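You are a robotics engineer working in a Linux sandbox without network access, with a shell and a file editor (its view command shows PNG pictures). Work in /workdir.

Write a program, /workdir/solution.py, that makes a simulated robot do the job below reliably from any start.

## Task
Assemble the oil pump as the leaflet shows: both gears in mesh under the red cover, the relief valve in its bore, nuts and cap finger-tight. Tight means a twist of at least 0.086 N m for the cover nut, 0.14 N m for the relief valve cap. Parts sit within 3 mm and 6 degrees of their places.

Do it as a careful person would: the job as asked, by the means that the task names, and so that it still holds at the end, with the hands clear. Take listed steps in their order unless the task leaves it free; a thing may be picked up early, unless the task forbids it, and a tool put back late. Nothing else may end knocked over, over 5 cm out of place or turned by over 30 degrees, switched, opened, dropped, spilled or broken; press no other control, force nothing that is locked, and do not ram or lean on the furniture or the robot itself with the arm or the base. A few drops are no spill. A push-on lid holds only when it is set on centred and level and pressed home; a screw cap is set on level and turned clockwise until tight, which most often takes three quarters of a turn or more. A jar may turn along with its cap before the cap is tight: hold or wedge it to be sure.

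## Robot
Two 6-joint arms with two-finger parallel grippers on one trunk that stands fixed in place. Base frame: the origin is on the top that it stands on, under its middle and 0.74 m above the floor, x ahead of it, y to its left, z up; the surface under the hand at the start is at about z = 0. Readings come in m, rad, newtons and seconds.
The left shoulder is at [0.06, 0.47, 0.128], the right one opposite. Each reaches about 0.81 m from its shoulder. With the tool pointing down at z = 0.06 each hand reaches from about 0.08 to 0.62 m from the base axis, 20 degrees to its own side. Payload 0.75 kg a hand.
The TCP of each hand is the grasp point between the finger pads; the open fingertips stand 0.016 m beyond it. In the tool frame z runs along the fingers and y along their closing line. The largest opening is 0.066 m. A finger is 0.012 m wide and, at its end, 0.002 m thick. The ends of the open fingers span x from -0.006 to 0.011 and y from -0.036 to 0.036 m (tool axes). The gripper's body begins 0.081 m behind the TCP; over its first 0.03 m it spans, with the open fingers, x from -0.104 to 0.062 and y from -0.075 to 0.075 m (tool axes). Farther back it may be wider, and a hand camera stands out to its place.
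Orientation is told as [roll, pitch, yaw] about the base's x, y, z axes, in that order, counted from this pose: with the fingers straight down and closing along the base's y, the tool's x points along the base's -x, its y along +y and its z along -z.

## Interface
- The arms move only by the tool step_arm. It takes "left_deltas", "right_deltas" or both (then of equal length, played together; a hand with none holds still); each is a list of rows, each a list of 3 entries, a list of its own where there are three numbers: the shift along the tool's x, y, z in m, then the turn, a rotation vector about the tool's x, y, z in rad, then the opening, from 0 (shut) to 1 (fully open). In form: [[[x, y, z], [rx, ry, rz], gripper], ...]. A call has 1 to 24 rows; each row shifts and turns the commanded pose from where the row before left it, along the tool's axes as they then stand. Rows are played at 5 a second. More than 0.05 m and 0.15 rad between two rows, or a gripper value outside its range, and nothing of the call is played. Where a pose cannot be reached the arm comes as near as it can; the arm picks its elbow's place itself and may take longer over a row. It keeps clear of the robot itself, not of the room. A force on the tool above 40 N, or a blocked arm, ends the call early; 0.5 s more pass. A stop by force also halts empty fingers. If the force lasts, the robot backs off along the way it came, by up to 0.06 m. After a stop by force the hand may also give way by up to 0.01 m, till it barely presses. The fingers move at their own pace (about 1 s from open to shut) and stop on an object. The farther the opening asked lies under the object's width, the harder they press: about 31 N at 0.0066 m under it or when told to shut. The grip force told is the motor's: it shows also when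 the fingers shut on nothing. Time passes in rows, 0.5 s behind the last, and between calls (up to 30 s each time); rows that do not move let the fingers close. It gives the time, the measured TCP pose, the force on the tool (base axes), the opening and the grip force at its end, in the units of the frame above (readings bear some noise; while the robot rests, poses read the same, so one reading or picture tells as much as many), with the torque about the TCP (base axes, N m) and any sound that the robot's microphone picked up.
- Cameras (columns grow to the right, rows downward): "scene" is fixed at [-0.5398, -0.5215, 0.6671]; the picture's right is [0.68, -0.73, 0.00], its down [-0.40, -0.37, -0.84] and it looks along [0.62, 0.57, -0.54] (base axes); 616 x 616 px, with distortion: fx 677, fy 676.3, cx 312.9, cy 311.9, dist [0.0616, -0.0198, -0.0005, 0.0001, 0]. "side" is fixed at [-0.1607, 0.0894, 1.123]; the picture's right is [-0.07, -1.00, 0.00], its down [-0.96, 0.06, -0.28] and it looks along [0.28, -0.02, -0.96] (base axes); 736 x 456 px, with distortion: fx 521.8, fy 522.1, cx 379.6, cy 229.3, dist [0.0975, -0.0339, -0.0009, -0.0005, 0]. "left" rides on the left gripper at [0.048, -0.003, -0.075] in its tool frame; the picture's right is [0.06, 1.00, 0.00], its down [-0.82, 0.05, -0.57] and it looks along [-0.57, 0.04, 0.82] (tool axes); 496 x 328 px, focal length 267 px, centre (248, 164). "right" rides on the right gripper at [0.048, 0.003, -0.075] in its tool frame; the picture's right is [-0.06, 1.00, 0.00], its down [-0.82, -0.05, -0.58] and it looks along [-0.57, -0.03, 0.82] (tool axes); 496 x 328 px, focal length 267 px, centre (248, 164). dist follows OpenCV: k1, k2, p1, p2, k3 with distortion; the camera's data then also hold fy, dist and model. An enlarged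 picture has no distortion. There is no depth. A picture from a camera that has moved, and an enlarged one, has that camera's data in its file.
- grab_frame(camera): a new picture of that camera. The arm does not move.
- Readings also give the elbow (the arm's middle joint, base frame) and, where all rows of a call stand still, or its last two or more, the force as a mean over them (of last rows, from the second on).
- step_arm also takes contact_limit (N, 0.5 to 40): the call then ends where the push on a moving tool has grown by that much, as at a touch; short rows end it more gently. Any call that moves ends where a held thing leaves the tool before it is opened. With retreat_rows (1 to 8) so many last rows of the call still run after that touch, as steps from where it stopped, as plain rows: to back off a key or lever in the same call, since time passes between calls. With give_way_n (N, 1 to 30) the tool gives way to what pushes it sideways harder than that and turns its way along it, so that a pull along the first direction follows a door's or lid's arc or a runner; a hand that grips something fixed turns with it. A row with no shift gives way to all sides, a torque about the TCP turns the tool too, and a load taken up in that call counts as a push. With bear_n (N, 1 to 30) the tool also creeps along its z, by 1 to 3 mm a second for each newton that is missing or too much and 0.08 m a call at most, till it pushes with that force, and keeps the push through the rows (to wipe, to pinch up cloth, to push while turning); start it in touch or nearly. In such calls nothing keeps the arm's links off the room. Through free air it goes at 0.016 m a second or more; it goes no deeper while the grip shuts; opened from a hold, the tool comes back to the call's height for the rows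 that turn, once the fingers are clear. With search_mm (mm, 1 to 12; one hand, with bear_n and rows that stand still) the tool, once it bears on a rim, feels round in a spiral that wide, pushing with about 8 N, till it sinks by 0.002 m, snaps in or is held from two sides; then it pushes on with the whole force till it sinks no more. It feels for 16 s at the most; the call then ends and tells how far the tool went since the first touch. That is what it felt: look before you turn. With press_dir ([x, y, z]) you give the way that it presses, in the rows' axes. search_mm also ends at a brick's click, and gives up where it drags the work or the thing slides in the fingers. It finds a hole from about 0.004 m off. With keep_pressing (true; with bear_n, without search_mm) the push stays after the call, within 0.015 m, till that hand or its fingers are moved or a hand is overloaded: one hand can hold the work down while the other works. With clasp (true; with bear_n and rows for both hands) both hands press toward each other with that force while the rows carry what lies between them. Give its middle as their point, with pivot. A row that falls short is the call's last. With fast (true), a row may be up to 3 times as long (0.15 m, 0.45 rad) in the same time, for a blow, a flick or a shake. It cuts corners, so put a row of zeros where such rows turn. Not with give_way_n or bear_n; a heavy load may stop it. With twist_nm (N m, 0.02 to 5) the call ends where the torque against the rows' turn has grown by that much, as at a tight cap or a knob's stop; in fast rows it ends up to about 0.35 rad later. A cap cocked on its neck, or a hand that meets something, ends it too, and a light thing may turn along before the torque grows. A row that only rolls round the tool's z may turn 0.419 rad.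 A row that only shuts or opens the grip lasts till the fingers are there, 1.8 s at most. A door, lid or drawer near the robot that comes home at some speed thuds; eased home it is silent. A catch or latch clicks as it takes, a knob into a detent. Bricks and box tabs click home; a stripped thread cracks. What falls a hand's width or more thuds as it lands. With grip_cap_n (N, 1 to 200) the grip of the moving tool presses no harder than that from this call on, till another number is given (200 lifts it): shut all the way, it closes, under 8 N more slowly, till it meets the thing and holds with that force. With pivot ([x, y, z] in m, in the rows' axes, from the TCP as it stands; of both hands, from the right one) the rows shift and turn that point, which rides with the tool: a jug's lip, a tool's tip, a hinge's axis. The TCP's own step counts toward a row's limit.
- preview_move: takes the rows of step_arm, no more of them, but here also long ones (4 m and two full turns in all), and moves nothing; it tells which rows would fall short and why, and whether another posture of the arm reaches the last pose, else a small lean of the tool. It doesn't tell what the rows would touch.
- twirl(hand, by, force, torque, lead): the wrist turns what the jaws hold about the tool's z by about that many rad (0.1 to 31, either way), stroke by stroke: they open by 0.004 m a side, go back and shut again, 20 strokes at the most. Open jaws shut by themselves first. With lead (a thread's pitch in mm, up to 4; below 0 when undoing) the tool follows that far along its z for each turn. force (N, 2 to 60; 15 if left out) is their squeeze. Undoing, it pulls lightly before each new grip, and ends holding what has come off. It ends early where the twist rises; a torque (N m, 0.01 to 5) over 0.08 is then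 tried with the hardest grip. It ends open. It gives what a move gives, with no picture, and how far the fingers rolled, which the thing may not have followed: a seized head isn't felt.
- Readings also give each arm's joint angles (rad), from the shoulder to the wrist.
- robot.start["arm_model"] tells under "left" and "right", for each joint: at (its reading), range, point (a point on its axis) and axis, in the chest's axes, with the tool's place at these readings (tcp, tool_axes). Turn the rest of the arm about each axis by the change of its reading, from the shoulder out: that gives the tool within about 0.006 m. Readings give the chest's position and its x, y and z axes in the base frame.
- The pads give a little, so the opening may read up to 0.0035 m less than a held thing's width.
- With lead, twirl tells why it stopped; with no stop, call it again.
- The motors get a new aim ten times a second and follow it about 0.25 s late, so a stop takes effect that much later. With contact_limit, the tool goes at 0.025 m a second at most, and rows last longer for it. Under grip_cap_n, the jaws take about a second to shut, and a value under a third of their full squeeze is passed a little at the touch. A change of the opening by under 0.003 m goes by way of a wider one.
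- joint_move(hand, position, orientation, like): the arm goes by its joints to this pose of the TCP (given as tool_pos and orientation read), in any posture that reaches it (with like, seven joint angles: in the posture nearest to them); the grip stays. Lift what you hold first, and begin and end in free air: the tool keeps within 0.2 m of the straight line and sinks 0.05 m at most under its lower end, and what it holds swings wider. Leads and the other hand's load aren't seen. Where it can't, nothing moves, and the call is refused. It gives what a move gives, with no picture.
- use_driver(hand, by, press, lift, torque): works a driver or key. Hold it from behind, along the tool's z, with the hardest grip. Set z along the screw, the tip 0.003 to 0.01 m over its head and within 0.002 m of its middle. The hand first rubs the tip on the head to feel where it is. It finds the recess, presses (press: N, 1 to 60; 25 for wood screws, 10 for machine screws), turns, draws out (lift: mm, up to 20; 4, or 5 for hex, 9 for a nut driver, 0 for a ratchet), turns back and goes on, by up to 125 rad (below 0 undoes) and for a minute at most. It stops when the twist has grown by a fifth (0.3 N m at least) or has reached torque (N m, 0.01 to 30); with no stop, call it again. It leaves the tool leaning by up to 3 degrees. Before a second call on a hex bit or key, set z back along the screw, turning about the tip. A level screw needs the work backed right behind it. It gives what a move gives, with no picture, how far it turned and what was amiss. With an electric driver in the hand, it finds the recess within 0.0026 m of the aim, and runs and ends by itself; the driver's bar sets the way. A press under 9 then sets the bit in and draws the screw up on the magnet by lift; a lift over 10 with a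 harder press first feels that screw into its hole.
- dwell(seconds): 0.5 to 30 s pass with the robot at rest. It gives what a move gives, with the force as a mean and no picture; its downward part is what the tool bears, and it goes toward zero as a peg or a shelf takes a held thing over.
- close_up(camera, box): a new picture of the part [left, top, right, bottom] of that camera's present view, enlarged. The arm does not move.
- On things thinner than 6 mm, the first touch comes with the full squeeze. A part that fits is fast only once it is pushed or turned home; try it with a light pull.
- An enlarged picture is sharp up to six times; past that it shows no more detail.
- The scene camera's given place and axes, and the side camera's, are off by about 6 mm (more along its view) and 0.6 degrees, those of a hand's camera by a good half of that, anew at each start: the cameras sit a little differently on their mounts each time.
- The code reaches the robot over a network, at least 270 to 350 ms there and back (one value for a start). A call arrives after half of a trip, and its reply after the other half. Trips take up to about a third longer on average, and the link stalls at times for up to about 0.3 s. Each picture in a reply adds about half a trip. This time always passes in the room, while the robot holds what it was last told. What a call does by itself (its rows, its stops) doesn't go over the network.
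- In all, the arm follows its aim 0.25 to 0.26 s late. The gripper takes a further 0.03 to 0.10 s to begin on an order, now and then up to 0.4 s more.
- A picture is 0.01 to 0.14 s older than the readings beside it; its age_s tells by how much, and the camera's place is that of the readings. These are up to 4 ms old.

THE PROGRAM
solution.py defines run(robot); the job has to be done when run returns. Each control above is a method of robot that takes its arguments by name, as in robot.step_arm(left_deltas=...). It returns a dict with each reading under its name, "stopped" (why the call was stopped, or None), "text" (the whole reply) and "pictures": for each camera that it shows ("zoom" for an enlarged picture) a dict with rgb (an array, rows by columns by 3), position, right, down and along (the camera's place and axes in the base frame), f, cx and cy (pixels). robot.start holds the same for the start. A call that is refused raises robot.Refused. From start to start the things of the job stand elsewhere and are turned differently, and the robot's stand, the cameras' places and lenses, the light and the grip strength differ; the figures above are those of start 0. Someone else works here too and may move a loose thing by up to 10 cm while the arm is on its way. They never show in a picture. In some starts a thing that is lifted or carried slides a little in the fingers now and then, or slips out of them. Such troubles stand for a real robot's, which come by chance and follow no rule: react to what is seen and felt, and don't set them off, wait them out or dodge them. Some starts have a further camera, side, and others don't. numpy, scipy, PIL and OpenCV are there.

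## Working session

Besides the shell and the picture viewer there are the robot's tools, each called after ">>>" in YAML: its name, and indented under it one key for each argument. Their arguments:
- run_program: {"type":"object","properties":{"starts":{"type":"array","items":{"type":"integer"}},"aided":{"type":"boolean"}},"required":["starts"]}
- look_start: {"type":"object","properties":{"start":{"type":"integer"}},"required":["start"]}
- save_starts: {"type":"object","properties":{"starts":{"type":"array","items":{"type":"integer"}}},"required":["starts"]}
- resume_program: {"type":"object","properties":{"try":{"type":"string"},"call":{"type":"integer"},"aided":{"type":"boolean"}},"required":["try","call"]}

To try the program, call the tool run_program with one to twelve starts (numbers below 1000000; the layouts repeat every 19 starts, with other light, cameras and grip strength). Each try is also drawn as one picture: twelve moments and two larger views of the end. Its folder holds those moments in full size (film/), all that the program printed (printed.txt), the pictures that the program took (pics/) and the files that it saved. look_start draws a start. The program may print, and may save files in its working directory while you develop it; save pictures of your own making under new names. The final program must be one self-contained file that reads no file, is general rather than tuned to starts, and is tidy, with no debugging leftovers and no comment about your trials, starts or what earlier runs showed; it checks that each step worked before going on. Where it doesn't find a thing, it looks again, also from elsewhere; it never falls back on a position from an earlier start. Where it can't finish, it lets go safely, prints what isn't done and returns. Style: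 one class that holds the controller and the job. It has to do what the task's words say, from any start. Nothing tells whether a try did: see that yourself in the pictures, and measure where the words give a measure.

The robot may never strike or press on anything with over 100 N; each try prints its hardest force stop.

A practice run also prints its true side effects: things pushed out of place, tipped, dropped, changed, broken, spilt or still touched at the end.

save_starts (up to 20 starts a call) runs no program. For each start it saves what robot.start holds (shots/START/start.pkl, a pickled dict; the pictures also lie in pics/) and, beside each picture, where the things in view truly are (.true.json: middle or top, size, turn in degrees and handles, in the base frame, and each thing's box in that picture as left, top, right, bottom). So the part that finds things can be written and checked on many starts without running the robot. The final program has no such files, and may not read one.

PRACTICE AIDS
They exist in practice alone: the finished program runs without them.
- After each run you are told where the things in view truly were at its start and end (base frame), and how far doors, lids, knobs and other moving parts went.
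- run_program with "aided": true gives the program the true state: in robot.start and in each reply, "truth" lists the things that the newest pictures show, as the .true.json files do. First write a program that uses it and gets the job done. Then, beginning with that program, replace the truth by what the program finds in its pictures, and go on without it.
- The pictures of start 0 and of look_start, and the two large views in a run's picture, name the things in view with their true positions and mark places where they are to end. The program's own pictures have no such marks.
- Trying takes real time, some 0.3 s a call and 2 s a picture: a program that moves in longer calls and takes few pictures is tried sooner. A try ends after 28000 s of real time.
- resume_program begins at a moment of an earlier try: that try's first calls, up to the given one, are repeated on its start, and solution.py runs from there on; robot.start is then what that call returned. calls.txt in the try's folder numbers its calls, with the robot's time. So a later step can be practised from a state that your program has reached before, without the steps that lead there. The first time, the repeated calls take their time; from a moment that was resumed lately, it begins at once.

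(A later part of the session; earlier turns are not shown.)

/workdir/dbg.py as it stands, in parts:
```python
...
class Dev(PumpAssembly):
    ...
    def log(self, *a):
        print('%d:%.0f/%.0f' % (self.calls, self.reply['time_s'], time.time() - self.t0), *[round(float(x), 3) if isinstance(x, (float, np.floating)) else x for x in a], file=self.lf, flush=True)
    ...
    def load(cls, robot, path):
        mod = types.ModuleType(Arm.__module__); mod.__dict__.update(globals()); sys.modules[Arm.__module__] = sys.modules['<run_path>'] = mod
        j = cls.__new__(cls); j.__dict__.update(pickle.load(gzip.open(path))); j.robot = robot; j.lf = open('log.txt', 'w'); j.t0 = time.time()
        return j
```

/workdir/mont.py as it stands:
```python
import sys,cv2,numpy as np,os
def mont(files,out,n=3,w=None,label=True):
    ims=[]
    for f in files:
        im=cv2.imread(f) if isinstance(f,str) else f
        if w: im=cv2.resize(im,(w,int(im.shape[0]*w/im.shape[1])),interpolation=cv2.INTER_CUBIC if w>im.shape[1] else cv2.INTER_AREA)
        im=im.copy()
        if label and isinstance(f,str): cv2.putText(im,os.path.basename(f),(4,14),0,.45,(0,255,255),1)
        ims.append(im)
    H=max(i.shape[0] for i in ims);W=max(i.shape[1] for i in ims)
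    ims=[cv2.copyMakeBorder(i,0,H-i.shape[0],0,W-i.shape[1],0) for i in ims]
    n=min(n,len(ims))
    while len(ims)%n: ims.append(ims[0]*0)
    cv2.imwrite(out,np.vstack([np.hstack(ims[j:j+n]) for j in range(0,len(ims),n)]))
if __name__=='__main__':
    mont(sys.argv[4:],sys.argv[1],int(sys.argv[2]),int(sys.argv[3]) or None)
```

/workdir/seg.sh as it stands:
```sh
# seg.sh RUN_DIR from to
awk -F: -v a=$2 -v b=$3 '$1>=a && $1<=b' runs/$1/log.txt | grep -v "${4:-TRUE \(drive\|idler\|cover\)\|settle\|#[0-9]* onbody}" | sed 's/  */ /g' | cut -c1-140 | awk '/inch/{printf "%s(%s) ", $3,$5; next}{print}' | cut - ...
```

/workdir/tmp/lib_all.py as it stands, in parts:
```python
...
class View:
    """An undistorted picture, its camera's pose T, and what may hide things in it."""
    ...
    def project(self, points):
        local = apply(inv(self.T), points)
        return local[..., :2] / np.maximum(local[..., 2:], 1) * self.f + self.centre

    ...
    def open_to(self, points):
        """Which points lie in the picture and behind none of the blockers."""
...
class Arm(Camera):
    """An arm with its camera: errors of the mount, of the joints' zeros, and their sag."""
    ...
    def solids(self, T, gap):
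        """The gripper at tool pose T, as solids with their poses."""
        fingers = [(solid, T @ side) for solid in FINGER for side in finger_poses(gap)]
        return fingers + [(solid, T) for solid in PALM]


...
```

>>> run_program:
  starts: [0,1,2,3,5,8,10,11,14,16,2003,333333]
  aided: true

```text
start 0: the program ran to its end; ended at 9 s after 7 calls; force stops 0; side effects: none; picture: runs/025_start0/film.png
truly, at the start (base frame, m): oil pump body middle [0.149, -0.045, 0.039], turned 102.0 degrees; drive gear middle [0.022, 0.153, 0.035], turned -53.0 degrees; idler gear middle [0.085, 0.231, 0.025], turned 46.0 degrees; pump cover middle [0.136, 0.121, 0.013], turned -46.0 degrees; relief plunger middle [0.048, -0.053, 0.018], turned 72.0 degrees; relief spring middle [0.148, -0.169, 0.014], turned 110.0 degrees; cover nut middle [0.16, -0.221, 0.006], turned 169.0 degrees; cover nut middle [0.317, -0.23, 0.006], turned -13.0 degrees; relief valve cap middle [0.047, -0.245, 0.017], turned 1.0 degrees; duct tape middle [0.5, -0.45, 0.024], turned -78.0 degrees; leaflet middle [0.423, 0.072, 0.133], turned -98.0 degrees
truly, at the end (base frame, m): oil pump body middle [0.149, -0.045, 0.039], turned 102.0 degrees; drive gear middle [0.022, 0.153, 0.035], turned -53.0 degrees; idler gear middle [0.085, 0.231, 0.025], turned 46.0 degrees; pump cover middle [0.136, 0.121, 0.013], turned -46.0 degrees; relief plunger middle [0.048, -0.053, 0.018], turned 72.0 degrees; relief spring middle [0.148, -0.169, 0.014], turned 110.0 degrees; cover nut middle [0.16, -0.221, 0.006], turned 169.0 degrees; cover nut middle [0.317, -0.23, 0.006], turned -13.0 degrees; relief valve cap middle [0.047, -0.245, 0.017], turned 1.0 degrees; duct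 tape middle [0.5, -0.45, 0.024], turned -78.0 degrees; leaflet middle [0.423, 0.072, 0.133], turned -98.0 degrees

start 1: the program ran to its end; ended at 10 s after 7 calls; force stops 0; side effects: none; picture: runs/025_start1/film.png
truly, at the start (base frame, m): oil pump body middle [0.045, -0.3, 0.039], turned -169.0 degrees; drive gear middle [0.123, 0.179, 0.035], turned 133.0 degrees; idler gear middle [0.328, 0.267, 0.025], turned 109.0 degrees; pump cover middle [0.147, 0.014, 0.013], turned -90.0 degrees; relief plunger middle [0.233, -0.04, 0.018], turned 51.0 degrees; relief spring middle [0.171, -0.253, 0.014], turned 118.0 degrees; cover nut middle [0.231, -0.192, 0.006], turned 90.0 degrees; cover nut middle [0.27, -0.044, 0.006], turned -165.0 degrees; relief valve cap middle [0.111, -0.117, 0.017], turned -32.0 degrees; duct tape middle [0.5, -0.35, 0.024], turned -78.0 degrees; leaflet middle [0.416, -0.002, 0.133], turned -96.0 degrees
truly, at the end (base frame, m): oil pump body middle [0.045, -0.3, 0.039], turned -169.0 degrees; drive gear middle [0.123, 0.179, 0.035], turned 133.0 degrees; idler gear middle [0.328, 0.267, 0.025], turned 109.0 degrees; pump cover middle [0.147, 0.014, 0.013], turned -90.0 degrees; relief plunger middle [0.233, -0.04, 0.018], turned 51.0 degrees; relief spring middle [0.171, -0.253, 0.014], turned 118.0 degrees; cover nut middle [0.231, -0.192, 0.006], turned 90.0 degrees; cover nut middle [0.27, -0.044, 0.006], turned -165.0 degrees; relief valve cap middle [0.111, -0.117, 0.017], turned -32.0 degrees; duct tape middle [0.5, -0.35, 0.024], turned -78.0 degrees

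start 2: the program ran to its end; ended at 16 s after 8 calls; force stops 0; side effects: none; picture: runs/025_start2/film.png
truly, at the start (base frame, m): oil pump body middle [0.203, -0.011, 0.039], turned 114.0 degrees; drive gear middle [0.118, -0.195, 0.035], turned -60.0 degrees; idler gear middle [0.182, 0.279, 0.025], turned -37.0 degrees; pump cover middle [0.092, 0.167, 0.013], turned -32.0 degrees; relief plunger middle [0.318, -0.403, 0.018], turned -127.0 degrees; relief spring middle [0.215, -0.137, 0.014], turned 153.0 degrees; cover nut middle [0.05, -0.102, 0.006], turned 62.0 degrees; cover nut middle [0.067, -0.255, 0.006], turned -72.0 degrees; relief valve cap middle [0.274, -0.123, 0.017], turned -3.0 degrees; leaflet middle [0.44, -0.085, 0.133], turned -92.0 degrees; duct tape middle [0.5, -0.45, 0.024], turned -78.0 degrees
truly, at the end (base frame, m): oil pump body middle [0.203, -0.011, 0.039], turned 114.0 degrees; drive gear middle [0.118, -0.195, 0.035], turned -60.0 degrees; idler gear middle [0.182, 0.279, 0.025], turned -37.0 degrees; pump cover middle [0.092, 0.167, 0.013], turned -32.0 degrees; relief plunger middle [0.318, -0.403, 0.018], turned -127.0 degrees; relief spring middle [0.215, -0.137, 0.014], turned 153.0 degrees; cover nut middle [0.05, -0.102, 0.006], turned 62.0 degrees; cover nut middle [0.067, -0.255, 0.006], turned -72.0 degrees; relief valve cap middle [0.274, -0.123, 0.017], turned -3.0 degrees; duct tape middle [0.5, -0.45, 0.024], turned -78.0 degrees; leaflet middle [0.44, -0.085, 0.133], turned -92.0 degrees

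start 3: the program ran to its end; ended at 16 s after 8 calls; force stops 0; side effects: none; picture: runs/025_start3/film.png
truly, at the start (base frame, m): oil pump body middle [0.094, -0.198, 0.039], turned 147.0 degrees; drive gear middle [0.085, -0.016, 0.035], turned 67.0 degrees; idler gear middle [0.236, 0.399, 0.025], turned 71.0 degrees; pump cover middle [0.129, 0.204, 0.013], turned 170.0 degrees; relief plunger middle [0.272, -0.032, 0.018], turned 49.0 degrees; relief spring middle [0.143, -0.085, 0.014], turned -3.0 degrees; cover nut middle [0.119, -0.362, 0.006], turned 52.0 degrees; cover nut middle [0.39, -0.204, 0.006], turned 2.0 degrees; relief valve cap middle [0.235, 0.025, 0.017], turned -41.0 degrees; leaflet middle [0.447, 0.059, 0.133], turned -80.0 degrees; duct tape middle [0.5, -0.35, 0.024], turned -78.0 degrees
truly, at the end (base frame, m): oil pump body middle [0.094, -0.198, 0.039], turned 147.0 degrees; drive gear middle [0.085, -0.016, 0.035], turned 67.0 degrees; idler gear middle [0.236, 0.399, 0.025], turned 71.0 degrees; pump cover middle [0.129, 0.204, 0.013], turned 170.0 degrees; relief plunger middle [0.272, -0.032, 0.018], turned 49.0 degrees; relief spring middle [0.143, -0.085, 0.014], turned -3.0 degrees; cover nut middle [0.119, -0.362, 0.006], turned 52.0 degrees; cover nut middle [0.39, -0.204, 0.006], turned 2.0 degrees; relief valve cap middle [0.235, 0.025, 0.017], turned -41.0 degrees; duct tape middle [0.5, -0.35, 0.024], turned -78.0 degrees; leaflet middle [0.447, 0.059, 0.133], turned -80.0 degrees

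start 5: the program ran to its end; ended at 13 s after 7 calls; force stops 0; side effects: none; picture: runs/025_start5/film.png
truly, at the start (base frame, m): oil pump body middle [0.181, 0.042, 0.039], turned -132.0 degrees; drive gear middle [0.188, 0.178, 0.035], turned -6.0 degrees; idler gear middle [0.003, 0.226, 0.025], turned 106.0 degrees; pump cover middle [0.101, 0.254, 0.013], turned 74.0 degrees; relief plunger middle [0.118, -0.206, 0.018], turned 131.0 degrees; relief spring middle [0.033, -0.115, 0.014], turned 91.0 degrees; cover nut middle [0.225, -0.075, 0.006], turned 115.0 degrees; cover nut middle [0.068, -0.33, 0.006], turned 70.0 degrees; relief valve cap middle [0.126, -0.101, 0.017], turned 77.0 degrees; leaflet middle [0.436, 0.095, 0.133], turned -89.0 degrees; duct tape middle [0.5, -0.35, 0.024], turned -78.0 degrees
truly, at the end (base frame, m): oil pump body middle [0.181, 0.042, 0.039], turned -132.0 degrees; drive gear middle [0.188, 0.178, 0.035], turned -6.0 degrees; idler gear middle [0.003, 0.226, 0.025], turned 106.0 degrees; pump cover middle [0.101, 0.254, 0.013], turned 74.0 degrees; relief plunger middle [0.118, -0.206, 0.018], turned 131.0 degrees; relief spring middle [0.033, -0.115, 0.014], turned 91.0 degrees; cover nut middle [0.225, -0.075, 0.006], turned 115.0 degrees; cover nut middle [0.068, -0.33, 0.006], turned 70.0 degrees; relief valve cap middle [0.126, -0.101, 0.017], turned 77.0 degrees; duct tape middle [0.5, -0.35, 0.024], turned -78.0 degrees; leaflet middle [0.436, 0.095, 0.133], turned -89.0 degrees

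start 8: the program ran to its end; ended at 13 s after 7 calls; force stops 0; side effects: none; picture: runs/025_start8/film.png
truly, at the start (base frame, m): oil pump body middle [0.133, -0.013, 0.039], turned -176.0 degrees; drive gear middle [0.031, -0.327, 0.028], turned -179.0 degrees; idler gear middle [0.161, -0.123, 0.025], turned -94.0 degrees; pump cover middle [0.203, -0.274, 0.013], turned 35.0 degrees; relief plunger middle [0.025, -0.104, 0.018], turned -116.0 degrees; relief spring middle [0.104, 0.257, 0.014], turned 96.0 degrees; cover nut middle [0.247, 0.09, 0.006], turned -126.0 degrees; cover nut middle [0.198, 0.348, 0.006], turned 70.0 degrees; relief valve cap middle [0.114, 0.121, 0.017], turned -137.0 degrees
truly, at the end (base frame, m): oil pump body middle [0.133, -0.013, 0.039], turned -176.0 degrees; drive gear middle [0.031, -0.327, 0.028], turned -179.0 degrees; idler gear middle [0.161, -0.123, 0.025], turned -94.0 degrees; pump cover middle [0.203, -0.274, 0.013], turned 35.0 degrees; relief plunger middle [0.025, -0.104, 0.018], turned -116.0 degrees; relief spring middle [0.104, 0.257, 0.014], turned 96.0 degrees; cover nut middle [0.247, 0.09, 0.006], turned -126.0 degrees; cover nut middle [0.198, 0.348, 0.006], turned 70.0 degrees; relief valve cap middle [0.114, 0.121, 0.017], turned -137.0 degrees

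start 10: the program ran to its end; ended at 14 s after 8 calls; force stops 0; side effects: none; picture: runs/025_start10/film.png
truly, at the start (base frame, m): oil pump body middle [0.172, 0.052, 0.039], turned -84.0 degrees; drive gear middle [0.111, 0.313, 0.02], turned 88.0 degrees; idler gear middle [0.313, 0.318, 0.025], turned 16.0 degrees; pump cover middle [0.079, 0.215, 0.013], turned 165.0 degrees; relief plunger middle [0.028, -0.277, 0.018], turned -177.0 degrees; relief spring middle [0.207, -0.072, 0.014], turned -75.0 degrees; cover nut middle [0.052, -0.096, 0.006], turned 31.0 degrees; cover nut middle [0.157, -0.234, 0.006], turned -33.0 degrees; relief valve cap middle [0.109, -0.349, 0.017], turned 127.0 degrees; leaflet middle [0.382, -0.086, 0.133], turned -89.0 degrees; duct tape middle [0.5, -0.4, 0.024], turned -78.0 degrees
truly, at the end (base frame, m): oil pump body middle [0.172, 0.052, 0.039], turned -84.0 degrees; drive gear middle [0.111, 0.313, 0.02], turned 88.0 degrees; idler gear middle [0.313, 0.318, 0.025], turned 16.0 degrees; pump cover middle [0.079, 0.215, 0.013], turned 165.0 degrees; relief plunger middle [0.028, -0.277, 0.018], turned -177.0 degrees; relief spring middle [0.207, -0.072, 0.014], turned -75.0 degrees; cover nut middle [0.052, -0.096, 0.006], turned 31.0 degrees; cover nut middle [0.157, -0.234, 0.006], turned -33.0 degrees; relief valve cap middle [0.109, -0.349, 0.017], turned 127.0 degrees; duct tape middle [0.5, -0.4, 0.024], turned -78.0 degrees; leaflet middle [0.382, -0.086, 0.133], turned -89.0 degrees

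start 11: the program ran to its end; ended at 9 s after 7 calls; force stops 0; side effects: none; picture: runs/025_start11/film.png
truly, at the start (base frame, m): oil pump body middle [0.203, -0.097, 0.039], turned -161.0 degrees; drive gear middle [0.279, 0.298, 0.035], turned 143.0 degrees; idler gear middle [0.203, 0.023, 0.025], turned 164.0 degrees; pump cover middle [0.04, 0.247, 0.013], turned 92.0 degrees; relief plunger middle [0.107, 0.082, 0.018], turned -33.0 degrees; relief spring middle [0.174, -0.326, 0.014], turned 67.0 degrees; cover nut middle [0.172, -0.228, 0.006], turned 131.0 degrees; cover nut middle [0.096, -0.2, 0.006], turned 173.0 degrees; relief valve cap middle [0.016, -0.151, 0.017], turned 121.0 degrees; duct tape middle [0.5, -0.45, 0.024], turned -78.0 degrees; leaflet middle [0.444, -0.047, 0.133], turned -104.0 degrees
truly, at the end (base frame, m): oil pump body middle [0.203, -0.097, 0.039], turned -161.0 degrees; drive gear middle [0.279, 0.298, 0.035], turned 143.0 degrees; idler gear middle [0.203, 0.023, 0.025], turned 164.0 degrees; pump cover middle [0.04, 0.247, 0.013], turned 92.0 degrees; relief plunger middle [0.107, 0.082, 0.018], turned -33.0 degrees; relief spring middle [0.174, -0.326, 0.014], turned 67.0 degrees; cover nut middle [0.172, -0.228, 0.006], turned 131.0 degrees; cover nut middle [0.096, -0.2, 0.006], turned 173.0 degrees; relief valve cap middle [0.016, -0.151, 0.017], turned 121.0 degrees; duct tape middle [0.5, -0.45, 0.024], turned -78.0 degrees; leaflet middle [0.444, -0.047, 0.133], turned -104.0 degrees

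start 14: the program ran to its end; ended at 9 s after 7 calls; force stops 0; side effects: none; picture: runs/025_start14/film.png
truly, at the start (base frame, m): oil pump body middle [0.144, -0.109, 0.039], turned -71.0 degrees; drive gear middle [0.149, 0.016, 0.035], turned 153.0 degrees; idler gear middle [0.252, 0.035, 0.025], turned 119.0 degrees; pump cover middle [0.013, 0.268, 0.013], turned -47.0 degrees; relief plunger middle [0.249, -0.228, 0.018], turned 92.0 degrees; relief spring middle [0.047, -0.32, 0.014], turned 60.0 degrees; cover nut middle [0.17, -0.35, 0.006], turned -70.0 degrees; cover nut middle [0.021, -0.124, 0.006], turned -176.0 degrees; relief valve cap middle [0.153, -0.276, 0.017], turned 54.0 degrees; duct tape middle [0.5, -0.45, 0.024], turned -78.0 degrees
truly, at the end (base frame, m): oil pump body middle [0.144, -0.109, 0.039], turned -71.0 degrees; drive gear middle [0.149, 0.016, 0.035], turned 153.0 degrees; idler gear middle [0.252, 0.035, 0.025], turned 119.0 degrees; pump cover middle [0.013, 0.268, 0.013], turned -47.0 degrees; relief plunger middle [0.249, -0.228, 0.018], turned 92.0 degrees; relief spring middle [0.047, -0.32, 0.014], turned 60.0 degrees; cover nut middle [0.17, -0.35, 0.006], turned -70.0 degrees; cover nut middle [0.021, -0.124, 0.006], turned -176.0 degrees; relief valve cap middle [0.153, -0.276, 0.017], turned 54.0 degrees; duct tape middle [0.5, -0.45, 0.024], turned -78.0 degrees

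start 16: the program ran to its end; ended at 14 s after 7 calls; force stops 0; side effects: none; picture: runs/025_start16/film.png
truly, at the start (base frame, m): oil pump body middle [0.147, -0.063, 0.039], turned 174.0 degrees; drive gear middle [0.028, -0.13, 0.035], turned -3.0 degrees; idler gear middle [0.22, -0.378, 0.025], turned 162.0 degrees; pump cover middle [0.217, -0.2, 0.013], turned 15.0 degrees; relief plunger middle [0.289, 0.049, 0.018], turned 157.0 degrees; relief spring middle [0.019, 0.075, 0.014], turned 88.0 degrees; cover nut middle [0.115, 0.102, 0.006], turned -16.0 degrees; cover nut middle [0.174, 0.275, 0.006], turned -115.0 degrees; relief valve cap middle [0.168, 0.148, 0.017], turned 9.0 degrees
truly, at the end (base frame, m): oil pump body middle [0.147, -0.063, 0.039], turned 174.0 degrees; drive gear middle [0.028, -0.13, 0.035], turned -3.0 degrees; idler gear middle [0.22, -0.378, 0.025], turned 162.0 degrees; pump cover middle [0.217, -0.2, 0.013], turned 15.0 degrees; relief plunger middle [0.289, 0.049, 0.018], turned 157.0 degrees; relief spring middle [0.019, 0.075, 0.014], turned 88.0 degrees; cover nut middle [0.115, 0.102, 0.006], turned -16.0 degrees; cover nut middle [0.174, 0.275, 0.006], turned -115.0 degrees; relief valve cap middle [0.168, 0.148, 0.017], turned 9.0 degrees; door lever middle [0.511, -0.672, 0.281], turned to -0.0 degrees (shut 0.0, open 40.0)
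truly, parts that move: door lever turns from 0 (shut) to 40 (open) degrees: -0 at the start, -0 to -0 on the way, -0 at the end

start 2003: the program ran to its end; ended at 14 s after 7 calls; force stops 0; side effects: none; picture: runs/025_start2003/film.png
truly, at the start (base frame, m): oil pump body middle [0.133, -0.013, 0.039], turned -176.0 degrees; drive gear middle [0.031, -0.327, 0.028], turned -179.0 degrees; idler gear middle [0.161, -0.123, 0.025], turned -94.0 degrees; pump cover middle [0.203, -0.274, 0.013], turned 35.0 degrees; relief plunger middle [0.025, -0.104, 0.018], turned -116.0 degrees; relief spring middle [0.104, 0.257, 0.014], turned 96.0 degrees; cover nut middle [0.247, 0.09, 0.006], turned -126.0 degrees; cover nut middle [0.198, 0.348, 0.006], turned 70.0 degrees; relief valve cap middle [0.114, 0.121, 0.017], turned -137.0 degrees
truly, at the end (base frame, m): oil pump body middle [0.133, -0.013, 0.039], turned -176.0 degrees; drive gear middle [0.031, -0.327, 0.028], turned -179.0 degrees; idler gear middle [0.161, -0.123, 0.025], turned -94.0 degrees; pump cover middle [0.203, -0.274, 0.013], turned 35.0 degrees; relief plunger middle [0.025, -0.104, 0.018], turned -116.0 degrees; relief spring middle [0.104, 0.257, 0.014], turned 96.0 degrees; cover nut middle [0.247, 0.09, 0.006], turned -126.0 degrees; cover nut middle [0.198, 0.348, 0.006], turned 70.0 degrees; relief valve cap middle [0.114, 0.121, 0.017], turned -137.0 degrees; door lever middle [0.511, -0.672, 0.281], turned to -0.0 degrees (shut 0.0, open 40.0)
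truly, parts that move: door lever turns from 0 (shut) to 40 (open) degrees: -0 at the start, -0 to -0 on the way, -0 at the end

start 333333: the program ran to its end; ended at 13 s after 7 calls; force stops 0; side effects: none; picture: runs/025_start333333/film.png
truly, at the start (base frame, m): oil pump body middle [0.147, -0.063, 0.039], turned 174.0 degrees; drive gear middle [0.028, -0.13, 0.035], turned -3.0 degrees; idler gear middle [0.22, -0.378, 0.025], turned 162.0 degrees; pump cover middle [0.217, -0.2, 0.013], turned 15.0 degrees; relief plunger middle [0.289, 0.049, 0.018], turned 157.0 degrees; relief spring middle [0.019, 0.075, 0.014], turned 88.0 degrees; cover nut middle [0.115, 0.102, 0.006], turned -16.0 degrees; cover nut middle [0.174, 0.275, 0.006], turned -115.0 degrees; relief valve cap middle [0.168, 0.148, 0.017], turned 9.0 degrees
truly, at the end (base frame, m): oil pump body middle [0.147, -0.063, 0.039], turned 174.0 degrees; drive gear middle [0.028, -0.13, 0.035], turned -3.0 degrees; idler gear middle [0.22, -0.378, 0.025], turned 162.0 degrees; pump cover middle [0.217, -0.2, 0.013], turned 15.0 degrees; relief plunger middle [0.289, 0.049, 0.018], turned 157.0 degrees; relief spring middle [0.019, 0.075, 0.014], turned 88.0 degrees; cover nut middle [0.115, 0.102, 0.006], turned -16.0 degrees; cover nut middle [0.174, 0.275, 0.006], turned -115.0 degrees; relief valve cap middle [0.168, 0.148, 0.017], turned 9.0 degrees; door lever middle [0.511, -0.672, 0.281], turned to -0.0 degrees (shut 0.0, open 40.0)
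truly, parts that move: door lever turns from 0 (shut) to 40 (open) degrees: -0 at the start, -0 to -0 on the way, -0 at the end
```

```bash
cd /workdir && cat >> src/e_find.py <<'E'
def bench_end(view, side):
    """How far out on one side the bench ends, and how much warmer the colour is beyond it."""
    points = np.mgrid[280:440:8, 470:800:5, 0:1].reshape(3, -1).T * (1.0, side, 1)
    points = points[view.open_to(points)]
    u, v = view.project(points).astype(int).T
    r, g, b = np.log(cv2.blur(view.rgb, (3, 3))[v, u] + 6.0).T
    out = np.abs(points[:, 1])
    off = r - g > np.median((r - g)[out < 520]) + 0.12
    end = max(range(520, 720, 5), key=lambda end: (off == (out >= end)).sum())
    return end, np.median((r - b)[out > end + 30]) - np.median((r - b)[out < 520])


E
cat > t19.py <<'E'
from dev import *
F=[]
for d in sorted(glob.glob('runs/025_*')):
    o=[]
    for side,(rgb,f,c,T,tool) in zip((1,-1),pickle.load(open(d+'/parked.pkl','rb'))):
        v=View(dict(rgb=rgb,f=f,cx=c[0]+.5,cy=c[1]+.5),T,Arm.solids(None,tool,66)[:4]); o+=bench_end(v,side)
        F.append(f'tmp/{d[14:]}_{side}.png'); cv2.imwrite(F[-1],rgb[:,:,::-1])
    print(d,np.array(o))
mont('tmp/m.png',6,260,F) if 0 else os.system('python3 mont.py tmp/m.png 6 260 '+' '.join(F))
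E
python3 t19.py
```

```text
runs/025_start0 [585.     0.09 605.     0.29]
runs/025_start1 [695.     0.09 530.     0.32]
runs/025_start10 [605.     0.09 585.     0.08]
runs/025_start11 [565.     0.09 650.     0.14]
runs/025_start14 [560.     0.08 645.     0.29]
runs/025_start16 [715.  nan 715.  nan]
runs/025_start2 [570.     0.07 625.     0.3 ]
runs/025_start2003 [715.    -0.02 715.    -0.02]
runs/025_start3 [695.     0.11 525.     0.31]
runs/025_start333333 [715.  nan 715.  nan]
runs/025_start5 [655.     0.09 540.     0.3 ]
runs/025_start8 [715.  nan 715.  nan]
numpy/_core/fromnumeric.py:3860: RuntimeWarning: Mean of empty slice.
  return _methods._mean(a, axis=axis, dtype=dtype,
numpy/_core/_methods.py:144: RuntimeWarning: invalid value encountered in scalar divide
  ret = ret.dtype.type(ret / rcount)
```

View /workdir/tmp/m.png

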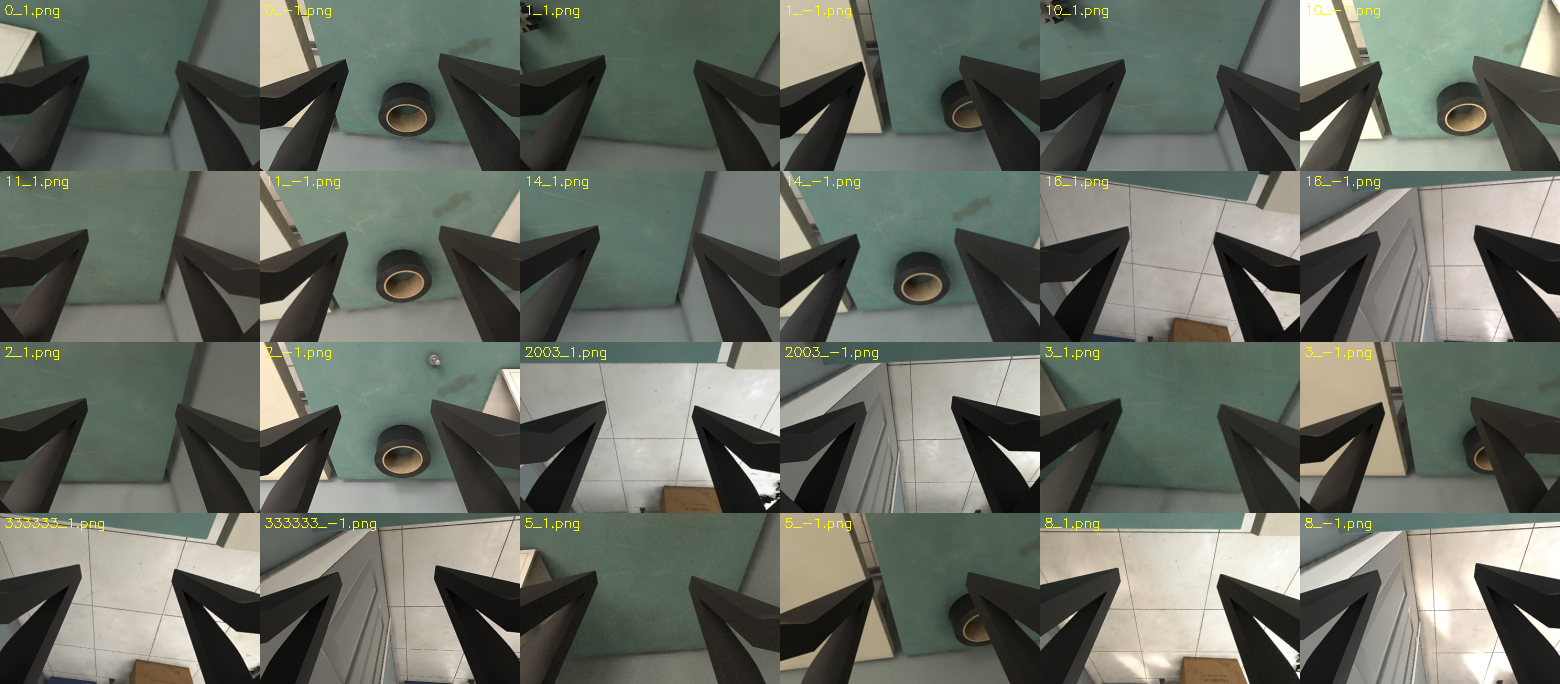

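```bash
cd /workdir && sh seg.sh 024_start12 160 186 "TRUE \(drive\|idler\|cover\)\|hold ch" 44 | cut -c1-120; echo; sh seg.sh 024_start15 508 545 "TRUE \(drive\|idler\|cover\|nut\)\|hold ch\|settle" 50 | cut -c1-120
```

```text
161:292/408 settle 3 [-0.04 0.24 1.57 0.18 -0.16 0.24]
162:294/409 lower [ -0.2 0.02 -12.42 0.11 0.11 0.04] [2.8, 3.1, 3.5]
163:295/411 lower [ -0.3 0.32 -11.06 0.13 0.12 -0.17] [-2.0, -3.2, 6.5]
164:296/413 lower [ -0.26 0.22 -10.97 -0.17 0.06 -0.1 ] [1.1, 2.7, 15.9]
164:296/413 SHORT nut 9.969
166:298/415 TRUE body [194. -7.33 0. ] 10.0 0
166:298/415 TRUE nut [243. 3. 83.] -4.0 1
166:298/415 #66 held_nut share 0.846 241 T [243.07 -0.04 84.67] yaw 116.1 tilt 1.0 lm None
167:298/416 TRUE nut [243. 3. 83.] -4.0 1
167:298/416 #67 look_body share 0.816 217 T [193.2 -9.84 -0.08] yaw 9.6 tilt 0.0 lm 11
169:302/419 settle 2 [ 0.03 0.21 1.45 0.05 -0.09 -0.04]
170:304/421 lower [ -0.39 -0.2 -13.91 0.16 -0.1 -0.22] [0.3, 0.9, 2.2]
171:305/423 lower [ -1.02 -0.77 -11.59 -0.04 0.2 -0.31] [6.1, 12.6, 0.5]
172:307/425 lower [ -0.95 -0.55 -11.49 -0.73 0.48 0.08] [7.2, 12.8, 2.9]
172:307/425 SHORT nut 10.495
174:308/427 TRUE body [193. -8.33 0. ] 10.0 0
174:308/427 TRUE nut [241. 3. 82.] -6.0 1
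174:308/427 #68 held_nut share 0.816 239 T [240.66 0.7 84.51] yaw 113.8 tilt 1.6 lm None
175:308/428 #69 look_body share 0.846 254 T [192.6 -9.69 -0.07] yaw 9.5 tilt 0.0 lm 12
176:311/430 settle 1 [-0.2 -0.43 0.92 -0.12 0.07 0.03]
177:313/432 lower [ -0.36 -0.81 -13.48 -0.05 0.05 0.01] [0.6, 3.4, 2.7]
178:314/434 lower [ -0.42 -0.73 -11.21 -0.1 0.07 0.01] [2.7, 8.0, 12.4]
179:316/436 lower [ -0.41 -0.75 -11.24 -0.24 0.11 0.01] [2.6, 8.0, 13.1]
179:316/436 SHORT nut 10.244
181:317/439 TRUE body [193. -9.33 0. ] 10.0 0
181:317/439 TRUE nut [243. 1. 82.] -5.0 3
181:317/439 #70 held_nut share 0.769 229 T [243.22 -1.32 84.11] yaw 114.7 tilt 2.1 lm None
182:317/440 #71 look_body share 0.828 204 T [192. -10.51 -0.11] yaw 8.6 tilt 0.0 lm 13
182:317/440 SETBACK the nut did not go in
183:321/442 travel right 4 [240.17 -2.47 122.52] [-0.2 -0.49 -1.45 -0.25 0.26 -0.14]
184:321/443 TRUE nut [241. 0. 102.] -36.0 1
184:321/443 #72 held_nut share 0.779 226 T [240.55 -2.45 104.98] yaw 83.2 tilt 1.3 lm None
185:321/444 #73 look_body share 0.766 628 T [192.29 -10.96 0.39] yaw 9.2 tilt 0.0 lm 13
186:324/445 settle 1 [ 1.21 -0.47 1.51 0.28 -0.06 -0.09]

508:906/1081 TRUE cap [168. 118. 81.] 99.0 1
508:906/1081 #136 held_cap share 0.819 359 T [163.39 117.78 79.87] yaw 158.4 tilt 0.3 lm None
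509:906/1082 TRUE cap [168. 119. 81.] 99.0 1
509:906/1083 #137 look_body share 0.783 515 T [122.04 147.83 -0.25] yaw -127.1 tilt 0.0 lm 12
514:915/1091 lower [ -0.17 -1.16 -24.09 -0.05 0.01 -0.04] [-2.6, -16.2, -3.0]
515:917/1092 lower [ 1.04 -0.61 -27.96 -0.67 0.07 -0.33] [3.8, 19.1, 1.7]
515:917/1092 SHORT cap 26.962
517:918/1095 TRUE cap [165. 118. 85.] 99.0 1
517:918/1095 #138 held_cap share 0.824 364 T [160.3 117.54 84.73] yaw 158.5 tilt 0.7 lm None
518:918/1097 #139 look_body share 0.789 517 T [121.95 147.59 -0.28] yaw -127.1 tilt 0.0 lm 14
521:924/1102 lower [ -0.59 0.37 -23.13 1.02 -0.11 -0.13] [-3.8, -17.6, -3.6]
522:926/1103 lower [ -0.44 -0.95 -24.65 -0.07 0.07 0.42] [3.5, 19.2, 0.9]
522:926/1103 SHORT cap 23.654
524:927/1106 TRUE cap [166. 119. 85.] 99.0 1
524:927/1106 #140 held_cap share 0.827 364 T [161.67 118.25 84.75] yaw 157.7 tilt 0.2 lm None
525:927/1107 TRUE cap [166. 119. 86.] 99.0 1
525:927/1107 #141 look_body share 0.798 519 T [122.16 147.74 -0.17] yaw -127.2 tilt 0.0 lm 15
530:936/1115 lower [ -0.33 0.05 -25.24 0.73 -0.06 -0.02] [-0.2, 0.2, 0.4]
531:938/1117 lower [ 0.98 -1.59 -25.09 0.07 -0.06 -0.35] [4.6, 19.7, 1.1]
531:938/1117 SHORT cap 24.091
533:939/1119 #142 held_cap share 0.822 365 T [161.47 118.5 84.14] yaw 158.0 tilt 0.1 lm None
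534:939/1121 #143 look_body share 0.793 522 T [122.2 147.45 -0.27] yaw -127.0 tilt 0.0 lm 16
534:939/1121 SETBACK the cap did not go in
535:943/1124 travel right 4 [160.54 114.22 134.99] [ 1.31 0.52 -2.12 -0.28 -0.04 -0.12]
536:943/1125 TRUE cap [165. 118. 106.] 69.0 1
536:943/1125 #144 held_cap share 0.841 364 T [160.85 116.96 105.82] yaw 127.9 tilt 0.2 lm None
537:943/1126 TRUE cap [165. 118. 106.] 69.0 1
537:943/1126 #145 look_body share 0.798 405 T [122.19 147.53 0.2 ] yaw -127.2 tilt 0.0 lm 16
539:946/1130 TRUE cap [166. 118. 81.] 69.0 0
539:946/1130 #146 held_cap share 0.814 366 T [162.55 116.84 81.12] yaw 127.9 tilt 0.2 lm None
540:946/1131 #147 look_body share 0.795 380 T [122.29 148.04 0.4 ] yaw -127.1 tilt 0.0 lm 16
545:955/1139 lower [ 0.24 -0.71 -32.36 -0.28 -0.03 -0.03] [3.1, 18.2, 1.3]
545:955/1139 SHORT cap 31.361
```

```bash
cd /workdir && sh seg.sh 024_start3 128 134 "TRUE\|hold ch" 12 | cut -c1-120;  sh seg.sh 024_start3 207 228 "TRUE [^n]\|hold ch" 24 | cut -c1-120; echo;  sh seg.sh 024_start8 296 302 "TRUE [^n]\|hold ch" 24 | cut -c1-120; echo; sh seg.sh 024_start1 556 600 "TRUE [^c]\|TRUE cov\|hold ch\|settle" 30 | cut -c1-120
```

```text
128:280/410 settle 2 [ 0.3 0.03 1.19 0.15 -0.1 0.25]
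129:282/411 gap 12.2 force 31.4
130:282/412 #51 held_idler share 0.75 408 T [179.79 -21.91 0.08] yaw -30.3 tilt 0.2 lm None
132:284/414 #52 held_idler share 0.783 410 T [178.94 -22.89 23.92] yaw -30.3 tilt 0.3 lm None
132:284/426 SETBACK the right arm has no clear way
133:301/435 travel right 4 [ 87.45 -184.18 113.87] [-1.66 -0.04 -0.4 0.18 -0.04 0.3 ]
134:301/436 #53 held_idler share 0.738 409 T [ 86.91 -180.89 61.07] yaw -167.7 tilt 0.2 lm None
207:427/521 on body [-0.01 -0.37 -0.25 0.16 0.09 0.3 ] 0.9
207:427/521 #74 onbody_cover share 0.9 442 T [ 100.31 -190.21 47.48] yaw 147.9 tilt 0.2 lm None
207:427/521 STATE DONE cover cpu 86.729
207:427/521 left [-1.18 0.64 5.05 0.21 0.13 0.11] [-1.37 0.2 -0.13 2.31 2.8 -1.84 0. -0.06 -0.04 0.37 -0.04 0. ] [ 1.53 
207:427/521 right [ 1.94 3.28 -7.13 0. 0.44 -0.06] [ 1.4 -0.05 0.81 -2.33 -1.19 0.82 0. 0.02 -0.14 -0.07 0.03 0. ] [ 6.0
207:427/521 PLAN nut inf None None True
207:427/523 PLAN nut 131.772 right 78.0 False
208:435/525 travel right 4 [ 136.55 -334.45 64.35] [-1.29 -1.17 0.5 -0.15 0.6 -0.05]
209:435/526 #75 look_nut share 0.867 390 T [ 120.07 -364.12 -0.18] yaw 52.3 tilt 0.0 lm 3
211:440/528 settle 2 [-0.24 -0.07 0.64 -0.17 -0.11 -0.05]
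212:440/528 #76 look_nut share 0.816 354 T [ 119.77 -364.11 -0.24] yaw 53.2 tilt 0.0 lm 3
214:444/530 settle 2 [-0.22 -0.31 0.99 -0.07 0.22 -0.12]
215:445/531 gap 16.3 force 31.9
218:451/533 SETBACK the fingers did not close well on the nut
218:451/533 PLAN nut inf None None True
218:451/534 PLAN nut inf None None False
218:451/539 PLAN nut 144.759 right 80.0 False
219:459/542 travel right 4 [ 142.71 -333.46 60.83] [-0.51 0.76 -0.35 -0.15 -0.08 0.05]
220:459/543 TRUE nut [ 119. -361. 0.] 37.0 0
220:459/543 #77 look_nut share 0.91 390 T [ 120. -363.62 -0.12] yaw 38.8 tilt 0.0 lm 13
221:462/544 settle 1 [-0.19 -1.02 0.06 -0.07 0.27 -0.23]
222:462/545 #78 look_nut share 0.851 343 T [ 119.87 -363.22 -0.09] yaw 38.4 tilt 0.0 lm 13
223:464/546 settle 1 [-0.55 0.14 -0.06 0.17 -0.17 -0.23]
224:466/547 gap 13.1 force 31.8

298:491/609 TRUE nut [81. 4. 65.] -134.0 0
298:491/609 on body [-0.55 -0.22 0.03 0.25 -1.58 0.95] 0.801
298:491/609 #89 onbody_nut share 0.801 382 T [79.88 3.95 64.93] yaw 165.5 tilt 1.6 lm None
301:496/611 settle 3 [-0. -0.35 1.64 0.02 -0.09 0.28]
302:498/612 regrip 16.8 [-0.06 -0.1 1.66 0.1 -0.11 0.26]
302:498/612 SETBACK the fingers did not close well on the nut

556:971/1273 #138 look_cap share 0.872 337 T [ 111.17 -118.65 -0.58] yaw 28.9 tilt 0.0 lm 9
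560:977/1278 #139 look_cap share 0.807 348 T [ 111.25 -117.89 -0.66] yaw 28.8 tilt 0.0 lm 9
562:980/1280 gap 26.4 force 32.8
563:980/1281 TRUE cap [ 109. -117. 0.] -32.0 0
563:980/1281 #140 held_cap share 0.799 313 T [ 110.05 -117.26 -0.8 ] yaw 27.7 tilt 1.7 lm None
564:983/1283 SETBACK the cap has left the fingers
567:988/1286 SEARCH cap
568:988/1287 TRUE cap [ 113. -145. -7.] 19.0 90
569:988/1289 #141 found_cap share 0.795 424 T [ 107.86 -129.73 13.65] yaw 20.3 tilt 90.2 lm None
569:988/1289 found by right [0.4 0.79 0.98 2.57]
569:988/1289 PLAN cap inf None None True
569:988/1290 PLAN cap 130.397 right 90.0 False
571:998/1297 travel right 4 [ 126.75 -179.47 80.56] [-1.62 0.35 1.76 0.41 -0.89 0.84]
572:998/1298 #142 look_cap share 0.8 421 T [ 107.21 -130.52 13.62] yaw 20.2 tilt 89.6 lm None
576:1004/1303 #143 look_cap share 0.81 416 T [ 107.1 -130.47 13.61] yaw 20.1 tilt 88.7 lm None
578:1008/1306 gap 30.2 force 33.2
579:1008/1307 TRUE cap [ 114. -145. -7.] 20.0 90
579:1008/1307 #144 held_cap share 0.843 299 T [ 107.42 -130.23 12.36] yaw 20.4 tilt 90.8 lm None
581:1011/1310 TRUE cap [ 117. -151. 16.] 19.0 90
581:1011/1311 #145 held_cap share 0.893 299 T [ 110.88 -137.09 34.59] yaw 20.1 tilt 90.0 lm None
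581:1011/1311 PUT DOWN cap 0 [ 80. -100. 0.]
583:1020/1319 travel right 4 [ 69.63 -106.18 40.45] [ 4.9 1.1 2.51 -0.25 -1.53 -0.94]
584:1020/1320 TRUE cap [ 76. -100. 11.] 64.0 1
584:1020/1320 #146 held_cap share 0.889 315 T [ 74.9 -100.58 12.02] yaw 124.4 tilt 2.2 lm None
585:1022/1322 lower [ 0.67 2.75 -7.89 -0.16 -1.24 -0.48] [3.4, -6.0, 2.3]
586:1023/1324 lower [ 0.3 1.39 -2.44 -0.02 -0.61 -0.31] [2.8, -7.3, 2.6]
587:1025/1325 lower [-0.18 0.16 -2.2 -0.51 -0.15 -0.18] [2.2, -7.6, 6.9]
591:1030/1330 TRUE cap [ 80. -99. 0.] 60.0 0
591:1030/1331 #147 look_cap share 0.901 365 T [ 81.14 -99.32 0.18] yaw 120.5 tilt 0.0 lm 17
591:1030/1331 PLAN cap 130.183 right 27.5 True
```

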